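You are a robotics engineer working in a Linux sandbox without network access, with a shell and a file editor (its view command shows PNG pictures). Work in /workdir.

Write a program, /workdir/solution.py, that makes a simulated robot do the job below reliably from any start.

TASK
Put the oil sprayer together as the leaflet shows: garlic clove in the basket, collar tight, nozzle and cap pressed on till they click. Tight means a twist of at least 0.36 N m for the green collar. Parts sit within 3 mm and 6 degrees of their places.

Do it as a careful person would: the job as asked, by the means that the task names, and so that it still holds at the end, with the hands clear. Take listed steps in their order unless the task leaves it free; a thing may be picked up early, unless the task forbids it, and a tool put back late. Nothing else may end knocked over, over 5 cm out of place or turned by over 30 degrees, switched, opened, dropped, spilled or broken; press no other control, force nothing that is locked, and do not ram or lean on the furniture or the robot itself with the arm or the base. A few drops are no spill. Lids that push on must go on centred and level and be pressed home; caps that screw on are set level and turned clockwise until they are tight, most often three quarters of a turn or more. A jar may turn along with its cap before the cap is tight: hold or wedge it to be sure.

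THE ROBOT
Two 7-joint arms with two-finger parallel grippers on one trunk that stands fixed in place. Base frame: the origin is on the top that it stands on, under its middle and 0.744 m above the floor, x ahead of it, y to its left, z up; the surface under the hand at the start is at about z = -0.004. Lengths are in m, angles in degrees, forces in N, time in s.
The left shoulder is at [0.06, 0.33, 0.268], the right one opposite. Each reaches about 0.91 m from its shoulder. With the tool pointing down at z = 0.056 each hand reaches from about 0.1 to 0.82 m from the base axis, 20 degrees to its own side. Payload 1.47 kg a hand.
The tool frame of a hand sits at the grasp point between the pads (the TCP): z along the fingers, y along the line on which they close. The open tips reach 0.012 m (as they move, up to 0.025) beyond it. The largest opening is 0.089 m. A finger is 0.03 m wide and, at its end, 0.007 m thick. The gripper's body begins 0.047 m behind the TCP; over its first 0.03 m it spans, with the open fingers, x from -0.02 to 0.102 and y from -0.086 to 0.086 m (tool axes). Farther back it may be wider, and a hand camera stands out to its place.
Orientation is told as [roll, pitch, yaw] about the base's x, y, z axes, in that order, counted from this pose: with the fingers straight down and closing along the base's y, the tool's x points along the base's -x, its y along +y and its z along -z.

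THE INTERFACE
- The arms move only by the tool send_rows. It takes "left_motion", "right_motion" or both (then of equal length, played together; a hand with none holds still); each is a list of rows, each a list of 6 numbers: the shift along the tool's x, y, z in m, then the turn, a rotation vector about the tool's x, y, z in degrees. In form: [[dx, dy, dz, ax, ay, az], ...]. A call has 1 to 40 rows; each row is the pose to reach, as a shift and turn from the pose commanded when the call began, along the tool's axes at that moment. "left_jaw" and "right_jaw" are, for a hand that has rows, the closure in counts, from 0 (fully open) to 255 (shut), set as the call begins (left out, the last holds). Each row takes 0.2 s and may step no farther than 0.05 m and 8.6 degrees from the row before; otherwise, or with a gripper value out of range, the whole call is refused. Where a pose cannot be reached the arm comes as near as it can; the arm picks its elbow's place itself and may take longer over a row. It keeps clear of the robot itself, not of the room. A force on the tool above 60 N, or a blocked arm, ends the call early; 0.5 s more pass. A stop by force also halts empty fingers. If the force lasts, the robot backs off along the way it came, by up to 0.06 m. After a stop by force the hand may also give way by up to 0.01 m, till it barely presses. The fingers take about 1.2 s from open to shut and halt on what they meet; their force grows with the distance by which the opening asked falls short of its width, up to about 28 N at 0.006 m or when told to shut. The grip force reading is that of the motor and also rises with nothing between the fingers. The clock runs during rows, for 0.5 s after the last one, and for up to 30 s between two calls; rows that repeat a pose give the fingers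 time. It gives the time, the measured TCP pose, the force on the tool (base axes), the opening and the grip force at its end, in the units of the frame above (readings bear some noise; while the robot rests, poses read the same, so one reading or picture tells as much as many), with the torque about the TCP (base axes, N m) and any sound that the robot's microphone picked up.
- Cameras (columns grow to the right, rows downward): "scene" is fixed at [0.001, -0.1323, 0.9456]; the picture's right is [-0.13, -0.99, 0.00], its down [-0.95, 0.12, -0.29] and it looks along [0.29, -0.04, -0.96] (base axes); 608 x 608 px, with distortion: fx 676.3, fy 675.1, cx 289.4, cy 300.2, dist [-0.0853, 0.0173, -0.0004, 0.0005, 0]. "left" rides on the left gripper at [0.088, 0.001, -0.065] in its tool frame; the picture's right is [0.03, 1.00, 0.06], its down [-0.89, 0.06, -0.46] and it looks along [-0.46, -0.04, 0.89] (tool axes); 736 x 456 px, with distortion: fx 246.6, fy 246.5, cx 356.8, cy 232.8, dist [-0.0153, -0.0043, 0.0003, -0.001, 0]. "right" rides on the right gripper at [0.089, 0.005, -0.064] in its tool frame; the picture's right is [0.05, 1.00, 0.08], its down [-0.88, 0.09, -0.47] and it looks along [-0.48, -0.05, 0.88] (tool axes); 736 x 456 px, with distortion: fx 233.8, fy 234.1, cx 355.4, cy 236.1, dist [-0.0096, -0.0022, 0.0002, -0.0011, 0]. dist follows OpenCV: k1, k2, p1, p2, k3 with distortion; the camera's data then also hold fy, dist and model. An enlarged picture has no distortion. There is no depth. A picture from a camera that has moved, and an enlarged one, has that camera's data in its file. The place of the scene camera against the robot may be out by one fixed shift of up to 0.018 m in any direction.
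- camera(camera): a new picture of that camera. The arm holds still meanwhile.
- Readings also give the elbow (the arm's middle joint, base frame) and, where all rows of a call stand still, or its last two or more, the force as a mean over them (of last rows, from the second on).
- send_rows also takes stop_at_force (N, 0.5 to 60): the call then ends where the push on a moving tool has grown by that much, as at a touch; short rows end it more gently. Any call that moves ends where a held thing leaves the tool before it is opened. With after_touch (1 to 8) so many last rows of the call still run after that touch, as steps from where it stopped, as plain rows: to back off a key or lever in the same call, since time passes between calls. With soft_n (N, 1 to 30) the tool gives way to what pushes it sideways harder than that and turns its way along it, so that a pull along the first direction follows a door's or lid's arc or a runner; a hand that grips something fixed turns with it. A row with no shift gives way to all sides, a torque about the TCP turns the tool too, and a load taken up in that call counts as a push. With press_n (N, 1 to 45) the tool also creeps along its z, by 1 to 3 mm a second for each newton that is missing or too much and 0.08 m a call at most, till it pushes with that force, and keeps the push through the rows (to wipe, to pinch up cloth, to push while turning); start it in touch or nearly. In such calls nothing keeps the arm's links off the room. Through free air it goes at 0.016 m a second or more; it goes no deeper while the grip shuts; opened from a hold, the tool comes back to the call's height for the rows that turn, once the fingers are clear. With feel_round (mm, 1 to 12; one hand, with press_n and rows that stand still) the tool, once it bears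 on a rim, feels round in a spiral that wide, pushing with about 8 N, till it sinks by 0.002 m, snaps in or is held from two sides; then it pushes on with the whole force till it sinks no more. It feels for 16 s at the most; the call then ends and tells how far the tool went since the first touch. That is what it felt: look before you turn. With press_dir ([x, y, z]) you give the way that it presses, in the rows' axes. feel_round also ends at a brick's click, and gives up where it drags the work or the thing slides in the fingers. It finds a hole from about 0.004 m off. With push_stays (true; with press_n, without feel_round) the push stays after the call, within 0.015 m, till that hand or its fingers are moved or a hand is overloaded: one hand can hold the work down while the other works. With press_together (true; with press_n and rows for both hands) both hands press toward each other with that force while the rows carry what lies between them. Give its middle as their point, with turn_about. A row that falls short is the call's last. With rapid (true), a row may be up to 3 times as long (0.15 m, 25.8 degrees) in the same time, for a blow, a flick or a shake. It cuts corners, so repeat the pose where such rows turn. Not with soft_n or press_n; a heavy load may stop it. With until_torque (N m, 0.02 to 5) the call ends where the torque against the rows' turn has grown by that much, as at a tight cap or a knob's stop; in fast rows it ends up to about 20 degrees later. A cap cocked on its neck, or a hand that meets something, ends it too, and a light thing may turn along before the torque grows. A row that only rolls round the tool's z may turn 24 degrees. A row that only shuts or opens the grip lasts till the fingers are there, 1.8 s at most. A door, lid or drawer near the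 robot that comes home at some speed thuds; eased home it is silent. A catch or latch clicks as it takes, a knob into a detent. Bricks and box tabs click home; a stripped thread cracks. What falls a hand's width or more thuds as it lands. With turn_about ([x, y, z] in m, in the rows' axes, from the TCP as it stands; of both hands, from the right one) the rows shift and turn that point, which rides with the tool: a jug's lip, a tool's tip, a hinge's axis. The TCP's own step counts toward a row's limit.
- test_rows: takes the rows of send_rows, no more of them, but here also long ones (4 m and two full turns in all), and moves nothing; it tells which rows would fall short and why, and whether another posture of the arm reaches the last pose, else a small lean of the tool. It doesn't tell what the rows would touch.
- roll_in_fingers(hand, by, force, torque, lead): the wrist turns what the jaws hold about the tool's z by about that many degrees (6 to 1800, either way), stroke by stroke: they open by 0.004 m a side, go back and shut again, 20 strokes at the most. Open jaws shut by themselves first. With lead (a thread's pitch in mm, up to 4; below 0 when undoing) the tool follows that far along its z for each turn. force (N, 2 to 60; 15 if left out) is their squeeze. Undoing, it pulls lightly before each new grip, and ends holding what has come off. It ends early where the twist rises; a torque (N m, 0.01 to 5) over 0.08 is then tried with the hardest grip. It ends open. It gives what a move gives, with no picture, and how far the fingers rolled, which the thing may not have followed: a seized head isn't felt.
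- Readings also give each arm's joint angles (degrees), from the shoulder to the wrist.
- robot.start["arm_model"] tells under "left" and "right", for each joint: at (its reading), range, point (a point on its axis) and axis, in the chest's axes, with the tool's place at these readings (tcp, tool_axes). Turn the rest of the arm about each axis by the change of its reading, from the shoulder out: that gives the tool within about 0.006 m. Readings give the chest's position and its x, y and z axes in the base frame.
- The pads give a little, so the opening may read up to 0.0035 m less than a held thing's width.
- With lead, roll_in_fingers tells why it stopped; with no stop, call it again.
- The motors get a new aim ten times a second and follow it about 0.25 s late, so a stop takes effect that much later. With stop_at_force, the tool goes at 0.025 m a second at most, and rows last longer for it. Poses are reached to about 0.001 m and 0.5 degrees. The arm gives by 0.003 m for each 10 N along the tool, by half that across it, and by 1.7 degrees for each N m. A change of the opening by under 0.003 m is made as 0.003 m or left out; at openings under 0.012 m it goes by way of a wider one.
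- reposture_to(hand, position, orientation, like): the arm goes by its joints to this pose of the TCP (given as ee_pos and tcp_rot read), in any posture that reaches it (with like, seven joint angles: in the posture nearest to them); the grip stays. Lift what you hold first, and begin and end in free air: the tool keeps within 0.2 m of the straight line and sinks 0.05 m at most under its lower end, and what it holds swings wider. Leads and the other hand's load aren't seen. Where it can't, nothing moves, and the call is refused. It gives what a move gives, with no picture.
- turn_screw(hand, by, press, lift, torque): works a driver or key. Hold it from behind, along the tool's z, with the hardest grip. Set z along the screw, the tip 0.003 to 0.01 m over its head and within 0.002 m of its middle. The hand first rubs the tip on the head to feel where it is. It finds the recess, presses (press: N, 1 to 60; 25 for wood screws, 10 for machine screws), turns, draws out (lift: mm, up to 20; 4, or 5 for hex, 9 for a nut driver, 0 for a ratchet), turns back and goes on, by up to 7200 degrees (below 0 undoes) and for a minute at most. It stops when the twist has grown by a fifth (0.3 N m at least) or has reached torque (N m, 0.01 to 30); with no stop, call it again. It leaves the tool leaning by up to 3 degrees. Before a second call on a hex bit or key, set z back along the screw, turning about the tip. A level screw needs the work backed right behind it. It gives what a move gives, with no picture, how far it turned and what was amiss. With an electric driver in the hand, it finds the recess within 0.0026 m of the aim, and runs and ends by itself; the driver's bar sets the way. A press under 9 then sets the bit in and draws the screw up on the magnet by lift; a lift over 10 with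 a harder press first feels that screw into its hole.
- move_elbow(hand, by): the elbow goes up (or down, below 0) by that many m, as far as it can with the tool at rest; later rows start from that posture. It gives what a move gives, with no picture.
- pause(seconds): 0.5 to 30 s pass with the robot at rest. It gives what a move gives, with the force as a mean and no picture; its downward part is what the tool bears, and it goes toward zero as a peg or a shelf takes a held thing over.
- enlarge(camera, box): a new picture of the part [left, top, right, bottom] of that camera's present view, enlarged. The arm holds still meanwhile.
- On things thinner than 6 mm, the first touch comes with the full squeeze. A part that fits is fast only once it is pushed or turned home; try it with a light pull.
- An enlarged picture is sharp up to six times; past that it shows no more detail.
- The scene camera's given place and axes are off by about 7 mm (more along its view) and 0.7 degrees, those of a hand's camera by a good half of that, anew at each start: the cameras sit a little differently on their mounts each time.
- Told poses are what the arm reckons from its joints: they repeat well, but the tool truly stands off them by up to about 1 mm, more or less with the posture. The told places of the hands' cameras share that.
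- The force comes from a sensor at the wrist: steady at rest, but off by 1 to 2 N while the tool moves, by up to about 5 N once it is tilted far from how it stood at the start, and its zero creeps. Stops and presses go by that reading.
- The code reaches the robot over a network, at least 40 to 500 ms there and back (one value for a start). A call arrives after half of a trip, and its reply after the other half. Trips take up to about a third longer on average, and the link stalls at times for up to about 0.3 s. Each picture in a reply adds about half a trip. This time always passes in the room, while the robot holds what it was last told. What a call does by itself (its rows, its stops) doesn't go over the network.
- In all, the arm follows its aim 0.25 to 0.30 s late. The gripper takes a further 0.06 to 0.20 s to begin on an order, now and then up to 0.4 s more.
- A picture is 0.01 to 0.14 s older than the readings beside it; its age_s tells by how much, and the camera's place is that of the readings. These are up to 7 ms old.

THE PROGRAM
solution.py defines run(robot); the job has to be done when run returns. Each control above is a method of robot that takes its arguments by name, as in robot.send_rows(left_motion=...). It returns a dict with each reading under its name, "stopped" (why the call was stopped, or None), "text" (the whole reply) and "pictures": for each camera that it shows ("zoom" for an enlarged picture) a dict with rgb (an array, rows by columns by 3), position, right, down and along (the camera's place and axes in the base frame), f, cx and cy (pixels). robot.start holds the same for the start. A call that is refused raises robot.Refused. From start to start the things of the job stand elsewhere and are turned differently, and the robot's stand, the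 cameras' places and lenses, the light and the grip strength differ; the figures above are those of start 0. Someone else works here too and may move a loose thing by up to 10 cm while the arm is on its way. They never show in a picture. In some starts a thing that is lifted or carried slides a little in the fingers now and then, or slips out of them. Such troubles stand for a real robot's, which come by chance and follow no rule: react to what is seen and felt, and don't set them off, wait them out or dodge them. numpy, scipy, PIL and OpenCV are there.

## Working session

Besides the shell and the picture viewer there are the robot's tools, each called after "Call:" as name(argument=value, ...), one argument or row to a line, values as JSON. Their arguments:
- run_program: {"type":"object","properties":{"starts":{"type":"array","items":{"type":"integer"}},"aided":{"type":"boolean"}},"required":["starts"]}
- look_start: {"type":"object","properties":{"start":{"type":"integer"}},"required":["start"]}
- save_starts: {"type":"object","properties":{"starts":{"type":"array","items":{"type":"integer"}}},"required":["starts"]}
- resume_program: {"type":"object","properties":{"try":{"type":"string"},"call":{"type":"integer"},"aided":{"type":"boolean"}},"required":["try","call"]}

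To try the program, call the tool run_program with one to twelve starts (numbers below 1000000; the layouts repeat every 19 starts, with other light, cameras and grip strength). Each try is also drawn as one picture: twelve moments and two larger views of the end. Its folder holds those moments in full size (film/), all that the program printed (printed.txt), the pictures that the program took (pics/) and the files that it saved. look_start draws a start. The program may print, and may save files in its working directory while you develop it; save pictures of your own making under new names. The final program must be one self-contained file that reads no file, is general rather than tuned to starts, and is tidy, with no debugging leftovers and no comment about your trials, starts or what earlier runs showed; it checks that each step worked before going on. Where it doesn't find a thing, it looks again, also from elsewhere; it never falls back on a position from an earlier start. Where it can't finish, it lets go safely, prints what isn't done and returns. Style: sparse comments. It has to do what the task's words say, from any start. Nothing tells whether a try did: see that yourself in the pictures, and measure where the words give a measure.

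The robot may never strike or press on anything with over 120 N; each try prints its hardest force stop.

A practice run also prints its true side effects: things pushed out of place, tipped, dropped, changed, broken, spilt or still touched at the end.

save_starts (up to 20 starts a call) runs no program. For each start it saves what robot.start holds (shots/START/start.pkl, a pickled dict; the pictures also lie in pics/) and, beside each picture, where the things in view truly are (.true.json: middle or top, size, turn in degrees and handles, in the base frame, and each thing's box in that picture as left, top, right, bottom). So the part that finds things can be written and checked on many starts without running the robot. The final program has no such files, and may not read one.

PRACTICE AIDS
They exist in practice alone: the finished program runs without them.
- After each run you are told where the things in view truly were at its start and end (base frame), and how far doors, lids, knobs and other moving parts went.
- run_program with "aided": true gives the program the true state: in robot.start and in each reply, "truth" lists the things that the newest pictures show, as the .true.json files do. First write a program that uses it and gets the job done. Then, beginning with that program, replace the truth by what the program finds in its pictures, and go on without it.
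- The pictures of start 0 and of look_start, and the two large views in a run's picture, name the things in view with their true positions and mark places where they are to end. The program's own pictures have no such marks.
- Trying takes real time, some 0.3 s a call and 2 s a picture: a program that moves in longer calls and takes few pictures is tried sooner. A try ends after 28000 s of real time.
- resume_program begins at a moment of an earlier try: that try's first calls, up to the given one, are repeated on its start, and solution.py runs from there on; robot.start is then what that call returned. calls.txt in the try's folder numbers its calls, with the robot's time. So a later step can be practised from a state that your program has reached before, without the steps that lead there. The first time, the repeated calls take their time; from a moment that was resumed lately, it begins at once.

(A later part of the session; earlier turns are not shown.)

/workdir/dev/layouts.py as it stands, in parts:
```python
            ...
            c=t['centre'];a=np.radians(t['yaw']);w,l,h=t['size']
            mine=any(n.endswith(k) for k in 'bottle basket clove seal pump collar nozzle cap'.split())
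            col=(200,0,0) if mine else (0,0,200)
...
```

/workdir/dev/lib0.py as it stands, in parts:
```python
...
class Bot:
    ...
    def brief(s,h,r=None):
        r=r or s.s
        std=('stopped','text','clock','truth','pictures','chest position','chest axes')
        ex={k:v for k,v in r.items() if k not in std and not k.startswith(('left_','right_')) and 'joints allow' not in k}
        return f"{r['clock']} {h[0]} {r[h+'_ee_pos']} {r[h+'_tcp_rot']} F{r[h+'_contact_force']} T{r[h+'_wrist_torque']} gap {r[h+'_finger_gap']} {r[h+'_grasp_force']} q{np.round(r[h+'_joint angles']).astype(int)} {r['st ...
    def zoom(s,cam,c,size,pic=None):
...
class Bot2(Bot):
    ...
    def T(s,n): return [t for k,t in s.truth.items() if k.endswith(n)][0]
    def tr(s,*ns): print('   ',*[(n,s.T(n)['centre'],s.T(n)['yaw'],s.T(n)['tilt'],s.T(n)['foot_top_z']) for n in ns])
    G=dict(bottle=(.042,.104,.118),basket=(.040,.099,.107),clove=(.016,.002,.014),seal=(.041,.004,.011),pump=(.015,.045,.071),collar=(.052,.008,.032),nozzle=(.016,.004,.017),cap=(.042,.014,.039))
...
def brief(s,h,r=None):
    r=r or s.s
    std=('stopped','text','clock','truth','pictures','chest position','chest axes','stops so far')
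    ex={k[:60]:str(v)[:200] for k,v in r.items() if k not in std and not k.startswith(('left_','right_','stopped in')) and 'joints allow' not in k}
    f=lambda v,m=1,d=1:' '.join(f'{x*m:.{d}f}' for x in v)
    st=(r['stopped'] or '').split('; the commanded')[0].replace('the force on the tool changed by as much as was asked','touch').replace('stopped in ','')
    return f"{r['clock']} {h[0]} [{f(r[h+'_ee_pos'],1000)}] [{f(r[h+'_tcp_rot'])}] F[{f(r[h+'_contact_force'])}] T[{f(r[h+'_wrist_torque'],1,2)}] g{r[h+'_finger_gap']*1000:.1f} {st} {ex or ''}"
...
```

```bash
mkdir -p /workdir/src && cd /workdir && cat > src/a_motion.py <<'E'
"""Assembles the oil sprayer: basket, clove, seal, pump, collar, nozzle and cap go onto the bottle.

The right hand finds the parts with its camera and fits them; the left hand holds the bottle
while the collar is screwed tight. Lengths are in m and angles in degrees unless noted.
"""
import cv2
import numpy as np
from scipy import ndimage
from scipy.spatial.transform import Rotation

UP = np.array([0.0, 0.0, 1.0])
DOWN = np.diag([-1.0, 1.0, -1.0])
FULL_GAP = 0.0889
TRAVEL_Z = 0.21


class Failed(Exception):
    """A step did not work."""


class Lost(Failed):
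    """The held part has left the fingers."""


def wrap(angle):
    return (angle + 180) % 360 - 180


def unit(v):
    return v / np.maximum(np.linalg.norm(v, axis=-1, keepdims=True), 1e-12)


def bearing(v):
    return np.degrees(np.arctan2(v[1], v[0]))


def turn(axis, angle):
    return Rotation.from_euler(axis, angle, degrees=True).as_matrix()


def toward(heading):
    return turn("z", heading)[:, 0]


def attitude(heading, pitch=0):
    """Tool axes with the camera's side toward heading; pitch swings the fingers to that side."""
    return turn("z", heading + 180) @ DOWN @ turn("y", pitch)


def angles_of(axes):
    return wrap(bearing(axes[:, 1]) + 90), np.degrees(np.arctan2(axes[2, 0], -axes[2, 2]))


def tip_reach(gap):
    """How far the fingertips stand beyond the TCP; they swing on a parallelogram."""
    return np.sqrt(0.055 ** 2 - (0.035465 - (FULL_GAP - gap) / 2) ** 2) - 0.030039


def hand_clearance(cloud, position, axes, gap, length=1.0):
    """Least distance from the points to the hand, as it comes in along its own z."""
    local = (cloud - position) @ axes
    local[:, 1] = np.abs(local[:, 1])
    local = local[(np.abs(local[:, 0] - 0.03) < 0.13) & (local[:, 1] < 0.13) & (local[:, 2] < 0.07)
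                  & (local[:, 2] > -length)]
    if not len(local):
        return 0.04
    half, tip = gap / 2, tip_reach(gap)
    boxes = np.array([[-0.015, 0.015, half, half + 0.007, tip],
                      [-0.015, 0.015, half, half + 0.014, tip - 0.008],
                      [-0.012, 0.012, 0, half + 0.030, tip - 0.038],
                      [-0.012, 0.012, 0, max(0.058, half + 0.042), -0.032],
                      [-0.021, 0.021, 0, 0.052, -0.045],
                      [-0.055, 0.000, 0, 0.025, -0.077],
                      [-0.032, 0.032, 0, 0.048, -0.077],
                      [0.000, 0.113, 0, 0.020, -0.058]])
    x, y, z = local.T[:, :, None]
    dx = np.maximum(np.maximum(boxes[:, 0] - x, x - boxes[:, 1]), 0)
    dy = np.maximum(np.maximum(boxes[:, 2] - y, y - boxes[:, 3]), 0)
    dz = np.maximum(z - boxes[:, 4], 0)
    distance = np.sqrt(dx ** 2 + dy ** 2 + dz ** 2).min(1)
    return min(0.04, distance.min()) - 1e-4 * np.sum(distance == 0)


class Chain:
    """Kinematics of one arm, used to choose among its postures."""

    def __init__(self, model, chest):
        self.axis = unit(np.array(model["axis"], float))
        self.point = np.array(model["point"]) + chest
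        self.tcp = np.array(model["tcp"]) + chest
        self.tool = np.array(model["tool_axes"]).T
        self.at = np.array(model["at"])
        self.low, self.high = np.array(model["range"], float).T

    def forward(self, q):
        turns = Rotation.from_rotvec(self.axis * np.radians(q - self.at)[:, None]).as_matrix()
        rot, shift, points, axes = np.eye(3), np.zeros(3), [], []
        for joint, point, axis in zip(turns, self.point, self.axis):
            points.append(rot @ point + shift)
            axes.append(rot @ axis)
            shift = shift + rot @ (point - joint @ point)
            rot = rot @ joint
        return rot @ self.tcp + shift, rot @ self.tool, np.array(points), np.array(axes)

    def solve(self, position, axes, seed, fixed):
        """Joint angles with one joint kept as seeded, and their least margin to the limits."""
        q = np.array(seed, float)
        for _ in range(80):
            at, tool, points, joint_axes = self.forward(q)
            error = np.r_[position - at, 0.2 * Rotation.from_matrix(axes @ tool.T).as_rotvec()]
            if np.linalg.norm(error) < 3e-4:
                q[::2] = wrap(q[::2])
                return q, np.minimum(q - self.low, self.high - q).min()
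            jac = np.vstack([np.cross(joint_axes, at - points).T, 0.2 * joint_axes.T])
            jac[:, fixed] = 0
            step = jac.T @ np.linalg.solve(jac @ jac.T + 1e-5 * np.eye(6), error)
            q += np.degrees(step * min(1, 0.2 / np.abs(step).max()))
        return q, -99.0


class Link:
    """Calls the robot and keeps its latest readings and the sounds heard."""

    def __init__(self, robot):
        self.robot = robot
        self.now = robot.start
        self.heard = []

    def call(self, name, **args):
        try:
            reply = getattr(self.robot, name)(**args)
        except self.robot.Refused as refusal:
            raise Failed(f"{name} was refused: {refusal}") from None
        if "right_ee_pos" in reply:
            self.now = reply
        if reply.get("heard"):
            self.heard.append(str(reply["heard"]))
        return reply


class Arm:
    """One arm, moved by poses in the base frame."""

    def __init__(self, link, side):
        start = link.robot.start
        self.link, self.side = link, side
        self.chain = Chain(start["arm_model"][side], np.array(start["chest position"]))
        self.base = self.chain.point[0] * [1, 1, 0]
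        self.held_gap = None

    def read(self, name):
        return np.array(self.link.now[f"{self.side}_{name}"], float)

    @property
    def position(self):
        return self.read("ee_pos")

    @property
    def axes(self):
        return turn("xyz", self.read("tcp_rot")) @ DOWN

    @property
    def gap(self):
        return float(self.read("finger_gap"))

    @property
    def flipped(self):
        return abs(self.read("joint angles")[4]) > 95

    def row(self, position, axes):
        now = self.axes
        twist = Rotation.from_matrix(now.T @ axes).as_rotvec(degrees=True)
        return np.r_[now.T @ (position - self.position), twist]

    def send(self, rows, gap=None, **options):
        """Plays the rows and tells why they were stopped, if they were."""
        options[f"{self.side}_motion"] = np.asarray(rows, float).tolist()
        if gap is not None:
            options[f"{self.side}_jaw"] = int(np.clip(255 * (1 - gap / FULL_GAP), 0, 255))
        stopped = self.link.call("send_rows", **options)["stopped"] or ""
        if self.held_gap and ("left the tool" in stopped or self.gap < 0.3 * self.held_gap):
            self.held_gap = None
            raise Lost("the part slipped out of the fingers")
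        return stopped

    def jaws(self, gap):
        self.held_gap = None
        self.send([np.zeros(6)], gap=gap)

    def move(self, position, axes=None, step=0.035, hold=0, **options):
        axes = self.axes if axes is None else axes
        while True:
            row = self.row(position, axes)
            count = int(np.ceil(max(1, np.linalg.norm(row[:3]) / step, np.linalg.norm(row[3:]) / 8)))
            rows = [row * min(1, (i + 1) / count) for i in range(count + hold)]
            stopped = self.send(rows[:40], **options)
            if stopped or len(rows) <= 40:
                return stopped

    def go(self, position, axes=None, within=0.004, **options):
        """A move through free air that has to arrive."""
        axes = self.axes if axes is None else axes
        for _ in range(3):
            if self.move(position, axes, **options):
                raise Failed(f"the {self.side} hand met something on its way")
            miss = self.row(position, axes)
            if np.linalg.norm(miss[:3]) < within and np.linalg.norm(miss[3:]) < 2:
                return
        if np.linalg.norm(miss[:3]) > 0.004 or np.linalg.norm(miss[3:]) > 2:
            raise Failed(f"the {self.side} hand fell short of its goal")

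    def reaches(self, *poses):
        rows = [self.row(*pose).tolist() for pose in poses]
        return "fall short" not in self.link.call("test_rows", **{f"{self.side}_motion": rows})["text"]

    def reposture(self, position, axes, like):
        roll_pitch_yaw = Rotation.from_matrix(axes @ DOWN).as_euler("xyz", degrees=True)
        self.link.call("reposture_to", hand=self.side, position=[float(v) for v in position],
                       orientation=roll_pitch_yaw.tolist(), like=[float(v) for v in like])

    def posture(self, position, heading, pitch, flipped):
        """The plain posture, or the one with the wrist turned over that gets close to the base."""
        az = bearing(position - self.base)
        if flipped:
            seed, fixed = [az + 70, -25, -55, 140, 160, -55, wrap(az - heading - 160)], 4
        else:
            seed, fixed = [az, -30, 0, 150, 0, 60, wrap(az - heading)], 2
        return self.chain.solve(position, attitude(heading, pitch), seed, fixed)

    def wrist_angle(self, position, heading, flipped):
        """Roughly the last joint's angle from the middle of its range."""
        return wrap(heading - bearing(position - self.base) + (160 if flipped else 0))

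    def glide(self, position, heading, pitch=0, hold=0, gap=None):
        """Travels round the arm's own base, turning the way that the wrist allows."""
        start = self.position
        heading0, pitch0 = angles_of(self.axes)
        sweep = (bearing(position - self.base) + self.wrist_angle(position, heading, self.flipped)
                 - bearing(start - self.base) - self.wrist_angle(start, heading0, self.flipped))
        keep_out = min(0.24, *(np.linalg.norm((p - self.base)[:2]) for p in (start, position)))
        count = int(np.ceil(max(2, np.linalg.norm(position - start) / 0.03, np.hypot(sweep, pitch - pitch0) / 7.5)))
        poses = []
        for t in np.r_[np.arange(1, count + 1) / count, np.ones(hold)]:
            at = start + (position - start) * t - self.base
            at[:2] *= max(1, keep_out / np.linalg.norm(at[:2]))
            poses.append((at + self.base, attitude(heading0 + sweep * t, pitch0 + (pitch - pitch0) * t)))
        if np.linalg.norm(self.row(start, attitude(heading0, pitch0))[3:]) > 0.8:
            self.move(start, attitude(heading0, pitch0))
        for first in range(0, len(poses), 22):
            chunk = poses[first:first + 22]
            if self.send([self.row(*pose) for pose in chunk], gap=gap):
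                raise Failed(f"the {self.side} hand met something on its way")
            miss = self.row(*chunk[-1])
            if np.linalg.norm(miss[:3]) > 0.004 or np.linalg.norm(miss[3:]) > 1:
                self.go(*chunk[-1])

    def rise(self, height):
        if self.position[2] < height - 0.002:
            self.move(np.r_[self.position[:2], height])

    def travel(self, position, heading, pitch=0, flipped=None, **options):
        """Goes over everything to a pose in free air, changing the posture on the way if need be."""
        self.rise(min(TRAVEL_Z, position[2]))
        flipped = self.flipped if flipped is None else flipped
        q = self.read("joint angles")
        strayed = abs(abs(q[4]) - 160) > 30 if self.flipped else abs(q[2]) > 45
        if flipped != self.flipped or strayed:
            open_air = self.base + [0.28, 0, 0.33]
            self.glide(open_air, -90)
            self.reposture(open_air, attitude(-90), self.posture(open_air, -90, 0, flipped)[0])
        self.glide(position, heading, pitch, **options)
E
cat > dev/aided1.py <<'E'
import sys,pickle,time; sys.path.insert(0,'/workdir/src')
import warnings; warnings.simplefilter('ignore')
from a_motion import *
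np.set_printoptions(precision=4,suppress=True,linewidth=200)
NAMES='bottle basket clove seal pump collar nozzle cap'.split()
def brief(r,h='right'):
    std=('stopped','text','clock','truth','pictures','chest position','chest axes','stops so far')
    ex={k[:60]:str(v)[:200] for k,v in r.items() if k not in std and not k.startswith(('left_','right_','stopped in')) and 'joints allow' not in k}
    f=lambda v,m=1,d=1:' '.join(f'{x*m:.{d}f}' for x in v)
    st=(r['stopped'] or '').split('; the commanded')[0].replace('the force on the tool changed by as much as was asked','touch').replace('stopped in ','')
    return f"{r['clock']} {h[0]} [{f(r[h+'_ee_pos'],1000)}] [{f(r[h+'_tcp_rot'])}] F[{f(r[h+'_contact_force'])}] T[{f(r[h+'_wrist_torque'],1,2)}] g{r[h+'_finger_gap']*1000:.1f} q[{f(r[h+'_joint angles'],1,0)}] {st} {ex or ''}"
class DevLink(Link):
    n=0
    def __init__(s,robot):
        super().__init__(robot); s.truth={}; s.up(robot.start); s.log=open('log.txt','w'); s.shots=[]
    def up(s,r):
        for t in r.get('truth',[]):
            n=t['name'].split()[-1]; s.truth[n if n in NAMES and t['name'] in ('garlic oil bottle','infuser basket','peeled garlic clove','blue seal','white pump','green collar','green nozzle','steel cap') else t['name']]=t
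    def call(s,name,**a):
        r=super().call(name,**a); s.n+=1; s.up(r)
        h='left' if 'left_motion' in a or a.get('hand')=='left' else 'right'
        t=s.truth.get(getattr(s,'watch',None))
        print(s.n,name,brief(r,h) if 'right_ee_pos' in r else r['text'][:150].replace('\n',' ') if name=='test_rows' else '',(s.watch,t['centre'],t['yaw'],t['tilt']) if t else '',file=s.log,flush=True)
        return r
G=dict(bottle=(.042,.104,.118),basket=(.040,.099,.107),clove=(.016,.002,.014),seal=(.041,.004,.011),pump=(.015,.045,.071),collar=(.052,.008,.032),nozzle=(.016,.004,.017),cap=(.042,.014,.039))
SEAT=dict(basket=(.118,.014),clove=(.121,.119),seal=(.121,.115),pump=(.126,.086),collar=(.157,.117),nozzle=(.157,.1474),cap=(.165,.133))
def cloud_of(truth,skip,z0):
    P=[]
    for n,t in truth.items():
        if n in skip: continue
        w,l,h=t['size']; c=np.array(t['centre']); top=t['foot_top_z'][1]
        X,Y=np.meshgrid(np.linspace(-w/2,w/2,int(w/.005)+2),np.linspace(-l/2,l/2,int(l/.005)+2))
        m=np.hypot(X,Y)<=w/2+.001 if abs(w-l)<.002 and 'holder' not in n else np.ones(X.shape,bool)
        xy=np.c_[X[m],Y[m],0*X[m]]@turn('z',t['yaw']).T+c; xy[:,2]=top
        if 'leaflet' in n:
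            d=Y[m]*np.sign(turn('z',t['yaw'])[0,1])+l/2; xy[:,2]=np.minimum(z0+d*2.14,top); xy=xy[d<.13]
            P.append(xy)
        else:
            for z in np.arange(top,z0,-.012): P.append(xy*[1,1,0]+[0,0,z])
    a=np.radians(np.arange(-100,101,5))
    for z in np.arange(0,.33,.015): P.append(np.c_[.06+.063*np.cos(a),-.33+.063*np.sin(a),z+0*a])
    return np.vstack(P)
def run(robot):
  L=DevLink(robot); t0=time.time()
  try:
    r=Arm(L,'right'); l=Arm(L,'left'); T=L.truth; st=robot.start; c0=st['pictures']['right']
    R0=r.axes; cp=R0.T@(c0['position']-r.position); cR=R0.T@np.c_[c0['right'],c0['down'],c0['along']]
    def snap(tag,box):
        q=L.call('enlarge',camera='right',box=[int(v) for v in box])
        L.shots.append(dict(tag=tag,n=L.n,p=r.position,R=r.axes,gap=r.gap,truth=dict(T),pic={k:v for k,v in q['pictures']['zoom'].items() if k!='rgb'}))
    def look(tag,P,span):
        d=cR.T@(r.axes.T@(P-r.position)-cp); f=c0['f']
        hh=min(227,max(38,span/2*f/d[2])); ww=hh*736/456
        u=np.clip(c0['cx']+f*d[0]/d[2],ww,736-ww); v=np.clip(c0['cy']+f*d[1]/d[2],hh,456-hh)
        snap(tag,[u-ww,v-hh,u+ww,v+hh])
    l.go(np.array([0.33,0.42,0.36]))
    r.rise(0.38); P=np.array([0.3,-0.6,0.36]); r.reposture(P,attitude(-90),r.posture(P,-90,0,False)[0])
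    for x,y,h,pitch in ((0.30,-0.62,-90,0),(0.35,-0.46,-90,25),(0.28,-0.36,-90,0),(0.40,-0.46,0,0),(0.30,-0.56,90,25),(0.37,-0.33,90,0),(0.28,-0.30,90,25),(0.33,-0.02,90,0),(0.27,0.08,90,25),(0.39,-0.14,0,0),(0.35,-0.10,-90,25)):
        r.glide(np.array([x,y,0.30]),h,pitch,hold=1)
        f=c0['f']; v=c0['cy']-(f*0.15 if pitch==0 else f*0.1); hh=f*228/400; ww=f*368/400; v=max(v,hh)
        snap('survey',[c0['cx']-ww,v-hh,c0['cx']+ww,v+hh])
    print('survey',time.time()-t0)
    z0=T['bottle']['foot_top_z'][0]; k=T['bottle']['size'][2]/.118
    def foot(n): return np.r_[T[n]['centre'][:2],T[n]['foot_top_z'][0]]
    def options(n,c,gap,heads,pitches):
        cl=cloud_of(T,[n],z0); cl=cl[np.linalg.norm(cl[:,:2]-c[:2],axis=1)<.25]; out=[]
        for pitch in pitches:
            for h in heads:
                A=attitude(h,pitch); p=c-tip_reach(gap-.016)*A[:,2]+UP*.015*abs(np.sin(np.radians(pitch)))
                cc=hand_clearance(cl,p,A,gap); rr=np.linalg.norm((p-r.base)[:2])
                for fl in (False,True):
                    if abs(r.wrist_angle(p,h,fl))>140 or (not fl and rr<(.23 if p[2]<.1 else .2)): continue
                    out.append((min(cc,.018)-.0004*abs(pitch)-.005*fl-.00002*abs(r.wrist_angle(p,h,fl)),cc,p,h,pitch,fl))
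        return sorted(out,key=lambda o:-o[0])
    for n in NAMES[1:]:
        L.watch=n
        w,th,H=np.array(G[n])*k; gap=w+.016
        for att in range(3):
            c=foot(n)
            heads=[wrap(T[n]['yaw']+a) for a in (0,180)] if n=='clove' else range(-180,180,15)
            for i,(sc,cc,p,h,pitch,fl) in enumerate(options(n,c+UP*th,gap,heads,(0,-15,15))[:6]):
                A=attitude(h,pitch); hover=p-A[:,2]*(max(TRAVEL_Z,p[2]+.1)-p[2])
                r.travel(hover,h,pitch,fl,gap=gap,hold=1)
                if r.reaches((p,A)): break
            print(n,'option',i,round(cc,4),p,h,pitch,fl)
            look(n+' hover',c+UP*H/2,.22)
            if np.linalg.norm(foot(n)-c)>.003: print('MOVED before hover',n,c,foot(n)); continue
            r.go(p-A[:,2]*(H-th+.02),A,hold=1)
            look(n+' close',c+UP*H*.7,max(.07,H*.9))
            if np.linalg.norm(foot(n)-c)>.003: print('MOVED after hover',n,c,foot(n)); r.go(hover); continue
            break
        s=r.move(p,A,stop_at_force=4)
        if s or np.linalg.norm(foot(n)-c)>.003: print('TOUCH/MOVED',n,s,c,foot(n))
        r.jaws(0); r.held_gap=r.gap
        rel=lambda:(r.axes.T@(T[n]['centre']-r.position)*1000).round(1)
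        print(n,'grip',r.gap,rel())
        hang=r.position[2]-c[2]; ent,seat=np.array(SEAT[n])*k
        up=max(TRAVEL_Z,z0+ent+hang+.025)
        r.go(p-A[:,2]*(up-p[2]),step=.02); print(n,'lift',rel(),T[n]['tilt'])
        W=foot('bottle'); rr=np.linalg.norm((W-r.base)[:2]); fl2=fl or rr<.2
        hs=[a for a in range(-180,180,15) if abs(r.wrist_angle(W,a,fl2))<130]; cl=cloud_of(T,[n,'bottle']+NAMES[1:NAMES.index(n)],z0)
        h2=max(hs,key=lambda a:min(.03,hand_clearance(cl,W+UP*(seat+hang),attitude(a,pitch),gap))-1e-5*abs(wrap(a-h)))
        A2=attitude(h2,pitch); inh=r.axes.T@(foot(n)-r.position)
        r.travel(W+UP*(up-hang-z0)-A2@inh,h2,pitch,fl2,hold=1); print(n,'over',rel(),T[n]['tilt'])
        look(n+' held',foot(n)+UP*H*.7,max(.07,H*.9))
        if np.linalg.norm(foot('bottle')-W)>.003: print('MOVED bottle',W,foot('bottle'))
        W=foot('bottle'); look(n+' target',W+UP*(ent-.015),.1)
        inh=r.axes.T@(foot(n)-r.position)
        r.go(W+UP*(ent+.004)-A2@inh,A2,within=.0005)
        if T[n]['tilt']>2 and n!='clove': print('TILTED',T[n]); 
        s=r.move(W+UP*(seat-.002)-A2@inh,A2,step=.005,stop_at_force=4)
        print(n,'down',s[-40:],(foot(n)-W)*1000-[0,0,seat*1000],rel(),T[n]['tilt'])
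        if n in('nozzle','cap'):
            L.heard.clear(); p1=r.position
            for i in range(16):
                r.move(np.r_[p1[:2],r.position[2]-.002],A2)
                if L.heard or r.read('contact_force')[2]>46 or r.position[2]<p1[2]-.013: break
            print(n,'push',L.heard,r.read('contact_force'),(foot(n)-W)*1000-[0,0,seat*1000],rel())
            r.move(np.r_[p1[:2],r.position[2]+.0004*r.read('contact_force')[2]],A2)
        r.jaws(gap); r.go(r.position-A2[:,2]*.05,hold=1)
        look(n+' after',W+UP*(seat+H-.015),.1)
        print(n,'after',(foot(n)-W)*1000-[0,0,seat*1000],T[n]['tilt'],(foot('bottle')-W)*1000,round(time.time()-t0))
        if n=='collar':
            r.travel(r.base+[.26,-.2,.3],-90,0,False)
            W=foot('bottle'); cl=cloud_of(T,NAMES[:6],z0); cl=cl[np.linalg.norm(cl[:,:2]-r.base[:2],axis=1)>.07]; opts=[]
            for az in range(-115,-60,5):
                B=attitude(az,89.5); pl=W+UP*.085*k-.010*B[:,2]
                for j7 in (150,162):
                    q,mg=l.chain.solve(pl,B,[4,53,47,134,131,59,j7],6)
                    if mg>6: cc=hand_clearance(cl,pl,B,.089,.28); opts.append((min(cc,.02)+.0005*min(mg,20)-.00005*abs(az+85),cc,mg,az,pl,B,q))
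            if not opts: print('NO HOLD'); return
            _,cc,mg,az,pl,B,q=max(opts,key=lambda o:o[0]); print('hold',round(cc,4),mg,az,q.round())
            if cc<.002: print('HOLD BLOCKED'); return
            P=np.array([.28,0,.3]); B0=attitude(-90,89.5)
            l.go(np.array([.33,.25,.36])); l.reposture(P,B0,l.chain.solve(P,B0,[4,53,47,134,131,59,150],6)[0])
            pre=pl-.05*B[:,2]
            l.go(pre*[1,1,0]+UP*.2,B); l.reposture(pre*[1,1,0]+UP*.2,B,l.chain.solve(pre*[1,1,0]+UP*.2,B,q,6)[0])
            l.go(pre,B); l.move(pl,B,stop_at_force=6); l.jaws(0)
            W=foot('bottle'); rr=np.linalg.norm((W-r.base)[:2]); fl=rr<.19
            hi=az+55; lo=az-55
            if not fl: lo=max(lo,bearing(W-r.base)-150)
            pc=W+UP*(.117*k+th+tip_reach(w))
            r.travel(pc+UP*.08,hi,0,fl,gap=w+.012); r.go(pc+UP*.03); r.move(pc,stop_at_force=5)
            print('stroke',hi,lo,r.reaches((pc-UP*.01,attitude(hi)),(pc-UP*.01,attitude(lo))))
            tot=0
            for i in range(25):
                r.jaws(0); m=int((hi-lo)/10)
                s=r.send([[0,0,0,0,0,10*(j+1)] for j in range(m)],press_n=5,until_torque=.45)
                tot+=wrap(hi-angles_of(r.axes)[0])
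                if s: break
                r.jaws(w+.012); row=r.row(pc-UP*tot/360*.0025,attitude(hi)); m=int(np.ceil(abs(row[5])/22)); 
                r.send([[0,0,0,0,0,row[5]*(j+1)/m] for j in range(m)]+[row])
            print('screwed',i,tot,s[-50:],r.read('wrist_torque'),(foot(n)-W)*1000/k,round(time.time()-t0))
            r.jaws(w+.016); r.rise(.25); look('collar tight',W+UP*.13,.1)
            l.jaws(FULL_GAP); l.go(pre); l.go(pre-.04*B[:,2]+UP*.12); l.go(P+[0,.12,0],B0)
    print('DONE',time.time()-t0)
  except Failed as e:
    print('FAILED',L.n,repr(e),getattr(L,'watch',0),r.position)
    if isinstance(e,Lost):
        L.call('pause',seconds=2); r.jaws(FULL_GAP); r.rise(.3); L.call('camera',camera='right');L.call('camera',camera='scene'); print(T[L.watch])
  finally:
    pickle.dump((L.shots,{k:v for k,v in robot.start.items() if k!='pictures'},{k:v for k,v in c0.items() if k!='rgb'}),open('out.pkl','wb')); print(' '*3000)
E
cat > solution.py <<'E'
import sys; sys.path.insert(0,'/workdir/dev')
from aided1 import run
E
python3 -c "
import sys; sys.path.insert(0,'dev'); sys.path.insert(0,'src')
from a_motion import *; import lib0
print(attitude(-97,90)-lib0.rz(-97)@lib0.ry(-90)@DOWN@lib0.rz(180), angles_of(attitude(-97,30)))"
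```

```text
[[-0. -0. -0.]
 [ 0.  0. -0.]
 [ 0. -0. -0.]] (np.float64(-97.0), np.float64(29.999999999999996))
```

Call:
run_program(
  starts=[1,2],
  aided=true,
)

```text
start 1: the program ran to its end; ended at 349 s after 204 calls; force stops 0; side effects: none; picture: runs/014_start1/film.png
truly, at the start (base frame, m): garlic oil bottle middle [0.225, -0.156, 0.052], turned -124.0 degrees; infuser basket middle [0.402, -0.119, 0.047], turned 106.0 degrees; peeled garlic clove middle [0.286, -0.246, 0.003], turned 137.0 degrees; blue seal middle [0.405, -0.044, 0.002], turned -99.0 degrees; white pump middle [0.357, -0.356, 0.03], turned 167.0 degrees; green collar middle [0.344, -0.192, 0.011], turned 172.0 degrees; green nozzle middle [0.263, -0.332, 0.004], turned 124.0 degrees; steel cap middle [0.359, -0.275, 0.015], turned -104.0 degrees; threaded spindle middle [0.377, 0.038, 0.053], turned 47.0 degrees; spindle holder middle [0.377, 0.038, 0.012], turned -133.0 degrees; oil sprayer leaflet middle [0.54, -0.218, 0.135], turned -93.0 degrees; gas ring leaflet middle [0.485, -0.666, 0.135], turned -96.0 degrees; pasta press leaflet middle [0.565, 0.232, 0.135], turned -93.0 degrees; red hand grip middle [0.375, 0.137, 0.003], turned -55.0 degrees; black thumb nut middle [0.281, 0.051, 0.005], turned 93.0 degrees; pump holder middle [0.29, -0.092, 0.007], turned -74.0 degrees
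truly, at the end (base frame, m): garlic oil bottle middle [0.226, -0.154, 0.052], turned -125.0 degrees; infuser basket middle [0.226, -0.154, 0.06], turned 105.0 degrees; peeled garlic clove middle [0.228, -0.15, 0.021], turned 144.0 degrees; blue seal middle [0.226, -0.154, 0.11], turned -100.0 degrees; white pump middle [0.226, -0.153, 0.11], turned 166.0 degrees; green collar middle [0.226, -0.154, 0.113], turned -72.0 degrees; green nozzle middle [0.263, -0.332, 0.004], turned 124.0 degrees; steel cap middle [0.359, -0.275, 0.015], turned -104.0 degrees; pump holder middle [0.29, -0.092, 0.007], turned -74.0 degrees; bronze washer middle [0.223, 0.059, -0.001], turned -122.0 degrees; black thumb nut middle [0.281, 0.051, 0.005], turned 93.0 degrees; threaded spindle middle [0.377, 0.038, 0.053], turned 47.0 degrees; spindle holder middle [0.377, 0.038, 0.012], turned -133.0 degrees; bronze press head middle [0.263, 0.129, 0.011], turned 117.0 degrees; red hand grip middle [0.375, 0.137, 0.003], turned -55.0 degrees; oil sprayer leaflet middle [0.54, -0.218, 0.135], turned -93.0 degrees

start 2: the program ran to its end; ended at 311 s after 223 calls; force stops 0; side effects: none; picture: runs/014_start2/film.png
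truly, at the start (base frame, m): garlic oil bottle middle [0.274, -0.29, 0.054], turned -97.0 degrees; infuser basket middle [0.425, -0.178, 0.049], turned 86.0 degrees; peeled garlic clove middle [0.336, -0.257, 0.004], turned 153.0 degrees; blue seal middle [0.289, -0.107, 0.002], turned -108.0 degrees; white pump middle [0.426, -0.4, 0.031], turned 11.0 degrees; green collar middle [0.428, -0.308, 0.013], turned 107.0 degrees; green nozzle middle [0.287, -0.176, 0.005], turned -38.0 degrees; steel cap middle [0.31, -0.345, 0.016], turned -18.0 degrees; threaded spindle middle [0.382, -0.022, 0.057], turned 110.0 degrees; gas ring leaflet middle [0.608, -0.71, 0.121], turned -87.0 degrees; spindle holder middle [0.382, -0.022, 0.013], turned -70.0 degrees; black thumb nut middle [0.316, -0.044, 0.006], turned 69.0 degrees; bronze washer middle [0.295, 0.016, 0.0], turned -117.0 degrees; pump holder middle [0.366, -0.155, 0.008], turned -87.0 degrees; bronze press head middle [0.277, 0.081, 0.012], turned 93.0 degrees; red hand grip middle [0.386, 0.097, 0.004], turned -128.0 degrees
truly, at the end (base frame, m): garlic oil bottle middle [0.273, -0.289, 0.054], turned -97.0 degrees; infuser basket middle [0.272, -0.289, 0.062], turned 86.0 degrees; peeled garlic clove middle [0.274, -0.291, 0.021], turned -164.0 degrees; blue seal middle [0.272, -0.289, 0.113], turned -108.0 degrees; white pump middle [0.272, -0.289, 0.114], turned 12.0 degrees; green collar middle [0.273, -0.289, 0.117], turned 154.0 degrees; green nozzle middle [0.272, -0.289, 0.148], turned -38.0 degrees; steel cap middle [0.273, -0.289, 0.144], turned -18.0 degrees; pump holder middle [0.366, -0.155, 0.008], turned -87.0 degrees; bronze press head middle [0.277, 0.081, 0.012], turned 93.0 degrees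; pasta press stand middle [0.309, 0.212, 0.036], turned -87.0 degrees; threaded spindle middle [0.382, -0.022, 0.057], turned 110.0 degrees; red hand grip middle [0.386, 0.097, 0.004], turned -128.0 degrees; bronze washer middle [0.295, 0.016, 0.0], turned -117.0 degrees; oil sprayer leaflet middle [0.577, -0.236, 0.121], turned -83.0 degrees; black thumb nut middle [0.316, -0.044, 0.006], turned 69.0 degrees
```

```bash
cd /workdir; for s in 1 2; do cut -c1-200 runs/014_start$s/printed.txt | grep -v '^ *$'; done; tail -22 runs/014_start1/log.txt | cut -c1-260
```

```text
survey 37.163482427597046
basket option 0 0.0313 [ 0.402  -0.119   0.1132] 45 0 False
basket grip 0.0384 [-0.2  0.9 66. ]
basket lift [-1.   0.8 65.9] 0
basket over [-0.2  1.1 65.8] 0
basket down row's line, as far along as the tool got [0.     0.     4.8305] [-0.2  0.4 66.2] 0
basket after [0.     0.     0.8305] 0 [0. 0. 0.] 70
clove option 0 0.0137 [ 0.286  -0.246   0.0228] -43.0 0 False
clove grip 0.0151 [-0.1  0.2 20. ]
clove lift [ 0.8 -0.4 20. ] 0
clove over [ 0.8 -0.5 19.4] 0
clove down row's line, as far along as the tool got [-1.      1.      1.0593] [ 0.1 -0.2 19.5] 1
clove after [  4.       4.     -96.9407] 36 [1. 1. 0.] 97
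seal option 0 0.0157 [ 0.405  -0.044   0.0238] 150 0 False
seal grip 0.0381 [ 0.7 -0.2 21.8]
seal lift [-0.3 -0.2 22.2] 0
seal over [-0.2  0.2 21.2] 0
seal down row's line, as far along as the tool got [0.    0.    0.822] [ 0.   0.  21.5] 0
seal after [0.    0.    0.822] 0 [0. 0. 0.] 127
pump option 0 0.0181 [ 0.357  -0.356   0.0633] 0 0 False
pump grip 0.014 [ 0.  -0.3 33.7]
pump lift [ 0.4  0.4 34.1] 1
pump over [-0.1  0.5 34. ] 1
pump down row's line, as far along as the tool got [0.     1.     0.1017] [ 0.3 -0.1 33.6] 0
pump after [0.     1.     0.1017] 0 [0. 0. 0.] 163
collar option 0 0.0206 [ 0.344  -0.192   0.0263] -30 0 False
collar grip 0.0487 [-1.  -0.5 15.7]
collar lift [ 0.4  0.5 15.3] 0
collar over [-0.3  0.7 15.4] 0
collar down row's line, as far along as the tool got [ 0.      1.     -0.0593] [-0.2  0.1 15.7] 0
collar after [ 0.      1.     -0.0593] 0 [0. 1. 0.] 197
hold 0.0258 22.508473959415596 -75 [  8.  46.  45. 150. 152.  79. 150.]
stroke -20 -103.32516200947079 True
screwed 16 1322.4008726751708  asked; the commanded pose is now the measured one [-0.11 -0.07 -0.28] [  1.0631   0.     108.4324] 815
FAILED 204 Failed('the left hand met something on its way') collar [ 0.2265 -0.153   0.2504]
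survey 35.169140100479126
basket option 0 0.0227 [ 0.425  -0.178   0.1166] 30 0 False
basket grip 0.0392 [-0.3  0.6 67.9]
basket lift [ 0.4  0.  67.9] 0
basket over [-0.8  0.2 68. ] 1
basket down row's line, as far along as the tool got [2.     0.     3.4746] [-0.3  0.2 68.1] 1
basket after [ 2.     -1.      0.4746] 0 [2. 0. 0.] 68
clove option 0 0.0071 [ 0.3418 -0.2599  0.0269] -27.0 -15 False
clove grip 0.016 [-1.3 -0.5 23.9]
clove lift [-0.7 -0.4 23.4] 0
clove over [-1.4 -0.1 24.3] 0
clove down row's line, as far along as the tool got [0.     0.     0.0339] [-0.8 -0.4 24.1] 0
clove after [   2.        2.     -104.9661] 64 [0. 0. 0.] 90
seal option 0 0.0169 [ 0.289  -0.107   0.0248] 15 0 False
seal grip 0.0392 [-1.4 -0.1 21.9]
seal lift [-1.   0.1 21.9] 0
seal over [-0.4 -0.2 21.9] 1
seal down row's line, as far along as the tool got [ 0.      0.     -0.1017] [-0.6 -0.4 22.2] 0
seal after [ 0.      0.     -0.1017] 0 [0. 0. 0.] 117
pump option 0 0.0243 [ 0.426  -0.4     0.0654] -15 0 False
pump grip 0.0144 [ 0.5 -0.2 34.3]
pump lift [ 0.4 -0.3 34.4] 0
pump over [ 0.9 -0.3 34.2] 0
pump down row's line, as far along as the tool got [ 1.      0.     -0.0847] [ 1.   0.2 34.5] 0
pump after [ 1.      0.     -0.0847] 0 [1. 0. 0.] 143
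collar option 0 0.0209 [ 0.428  -0.308   0.0273] -45 0 False
collar grip 0.05 [-0.1  0.4 13.9]
collar lift [-0.1 -0.1 14.1] 0
collar over [ 0.5 -0.  14.5] 1
collar down row's line, as far along as the tool got [ 0.      1.     -2.0339] [-0.1 -0.2 14.3] 0
collar after [ 0.      1.     -2.0339] 0 [0. 1. 0.] 174
hold 0.0184 8.946005030945003 -70 [ 24.  54.  44. 123. 166.  69. 150.]
stroke -15 -125 True
screwed 9 1032.4993018541218  asked; the commanded pose is now the measured one [ 0.03  0.07 -0.35] [  0.       0.     107.6491] 666
nozzle option 0 0.0261 [ 0.287  -0.176   0.0258] 30 0 False
nozzle grip 0.0151 [ 0.   0.3 20.9]
nozzle lift [-0.3 -0.2 20.3] 0
nozzle over [-0.5 -0.2 21. ] 0
nozzle down row's line, as far along as the tool got [ 1.     -1.      5.5966] [-0.2  0.7 20.9] 0
nozzle push ['snap'] [-0.4 -1.3 13.7] [ 1.     -1.      0.5966] [-0.5  0.5 20.4]
nozzle after [-2.     -1.     -0.4034] 1 [-2. -1.  0.] 762
cap option 0 0.0134 [ 0.3131 -0.3503  0.0374] -60 -15 False
cap grip 0.0403 [-1.2 -0.3 22.8]
cap lift [-1.2 -0.6 22.7] 0
cap over [-0.8  0.3 22.4] 0
cap down row's line, as far along as the tool got [1.     0.     1.5085] [-0.6  0.1 22.3] 0
cap push ['snap'] [ 0.1  0.2 15.5] [ 1.      0.     -0.4915] [-1.  -0.3 22.2]
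cap after [-2.      1.     -0.4915] 0 [-2.  1.  0.] 817
DONE 816.569620847702
183 send_rows 310.2 r [226.3 -154.2 127.8] [-0.2 -0.2 80.3] F[-0.2 0.3 0.4] T[-0.03 0.00 -0.02] g60.8 q[6 -53 44 167 38 63 116]   ('collar', [0.227, -0.154, 0.115], -149.0, 0)
184 send_rows 312.0 r [225.6 -154.5 127.8] [0.1 -0.2 159.9] F[-0.2 0.4 0.3] T[-0.05 0.01 -0.02] g60.8 q[22 -45 28 168 23 56 48]   ('collar', [0.226, -0.154, 0.115], -149.0, 0)
185 send_rows 314.1 r [225.3 -154.3 128.2] [0.0 -0.2 159.8] F[1.6 2.5 0.3] T[0.02 -0.09 -0.04] g48.4 q[22 -45 28 168 24 56 49]   ('collar', [0.226, -0.155, 0.115], -149.0, 0)
186 send_rows 316.5 r [226.1 -153.7 127.7] [0.1 0.0 79.6] F[0.2 -0.3 6.4] T[0.14 -0.07 0.00] g48.4 q[6 -52 43 166 38 62 117]   ('collar', [0.226, -0.154, 0.114], 131.0, 0)
187 send_rows 317.9 r [225.2 -154.5 125.3] [0.2 0.0 79.6] F[0.2 0.3 0.5] T[-0.03 0.05 -0.02] g60.8 q[7 -52 43 167 38 62 117]   ('collar', [0.227, -0.154, 0.114], 131.0, 0)
188 send_rows 319.7 r [226.1 -153.9 128.6] [0.2 0.2 160.2] F[0.0 0.3 0.6] T[-0.03 0.03 -0.02] g60.8 q[22 -44 27 168 23 56 49]   ('collar', [0.226, -0.154, 0.114], 131.0, 0)
189 send_rows 322.0 r [226.1 -154.0 129.1] [0.2 0.2 160.0] F[-0.6 0.5 1.1] T[0.04 0.04 -0.04] g48.4 q[22 -45 27 168 23 56 49]   ('collar', [0.226, -0.154, 0.114], 131.0, 0)
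190 send_rows 324.4 r [226.4 -153.8 128.5] [0.3 0.1 80.1] F[-1.4 0.1 4.5] T[-0.17 -0.07 -0.03] g48.4 q[7 -52 43 166 37 62 117]   ('collar', [0.227, -0.154, 0.114], 51.0, 0)
191 send_rows 326.6 r [226.2 -154.0 128.5] [0.3 0.2 80.2] F[-0.2 0.3 0.4] T[-0.04 0.00 -0.02] g60.8 q[7 -52 43 166 37 62 117]   ('collar', [0.226, -0.154, 0.114], 51.0, 0)
192 send_rows 328.4 r [226.0 -154.2 126.0] [-0.2 0.2 160.1] F[-0.1 0.1 0.4] T[-0.01 0.02 -0.02] g60.8 q[23 -44 27 168 23 55 49]   ('collar', [0.226, -0.154, 0.114], 51.0, 0)
193 send_rows 330.6 r [226.1 -154.0 126.2] [-0.2 0.2 160.0] F[0.3 0.7 0.4] T[-0.18 -0.05 0.00] g48.7 q[23 -44 27 168 23 55 49]   ('collar', [0.226, -0.154, 0.114], 51.0, 0)
194 send_rows 332.9 r [226.0 -153.7 125.6] [-0.2 0.0 80.0] F[0.8 -1.6 5.3] T[0.05 0.18 0.02] g48.7 q[8 -51 43 167 37 61 118]   ('collar', [0.226, -0.154, 0.113], -29.0, 0)
195 send_rows 334.7 r [225.9 -153.9 125.6] [-0.1 0.0 79.9] F[-0.2 0.2 0.4] T[-0.03 0.00 -0.01] g60.8 q[8 -51 43 167 37 62 118]   ('collar', [0.226, -0.154, 0.113], -29.0, 0)
196 send_rows 336.5 r [226.1 -154.1 125.8] [-0.2 0.2 160.1] F[-0.1 0.3 0.4] T[-0.04 0.01 -0.01] g60.8 q[23 -44 26 168 22 55 49]   ('collar', [0.226, -0.154, 0.113], -29.0, 0)
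197 send_rows 338.6 r [226.2 -154.0 125.8] [-0.2 0.2 160.0] F[-0.6 0.1 1.1] T[0.04 0.08 -0.04] g47.9 q[23 -44 26 168 22 55 50]   ('collar', [0.226, -0.154, 0.113], -29.0, 0)
198 send_rows 340.6 r [226.5 -153.8 125.6] [-0.2 0.1 117.5] F[0.3 0.2 0.3] T[-0.11 -0.07 -0.28] g47.9 q[15 -47 35 168 30 58 86] row 5 (right hand): the torque grew by the amount asked  ('collar', [0.227, -0.154, 0.113], -72.0, 0)
199 send_rows 342.0 r [226.4 -153.7 125.5] [-0.2 0.1 118.1] F[-0.1 0.2 0.3] T[-0.02 0.01 -0.02] g65.2 q[15 -47 35 168 30 58 85]   ('collar', [0.226, -0.154, 0.113], -72.0, 0)
200 send_rows 343.6 r [226.5 -153.4 250.7] [-0.3 0.1 118.1] F[0.0 0.3 0.4] T[-0.04 0.03 -0.03] g65.2 q[12 -55 25 151 20 81 86]   ('collar', [0.226, -0.154, 0.113], -72.0, 0)
201 enlarge  ('collar', [0.226, -0.154, 0.113], -72.0, 0)
202 send_rows 345.8 l [224.1 -143.8 76.6] [-10.2 89.1 93.9] F[0.3 -0.3 -0.2] T[-0.02 -0.02 -0.02] g88.8 q[-4 56 52 149 147 71 141]   ('collar', [0.226, -0.154, 0.113], -72.0, 0)
203 send_rows 346.9 l [210.0 -96.0 77.1] [-13.0 89.0 91.2] F[0.3 -0.4 -0.4] T[-0.05 -0.03 -0.02] g88.8 q[-10 54 50 157 142 74 140]   ('collar', [0.226, -0.154, 0.113], -72.0, 0)
204 send_rows 348.9 l [210.5 -96.0 79.5] [-55.7 89.2 48.6] F[0.3 -0.5 -0.5] T[-0.07 -0.02 -0.03] g88.8 q[-43 100 54 151 135 38 101] row 1 (left hand): the arm was blocked {'the left forearm leant on something, up to 61 N': ''} ('collar', [0.226, -0.154, 0.113]
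```

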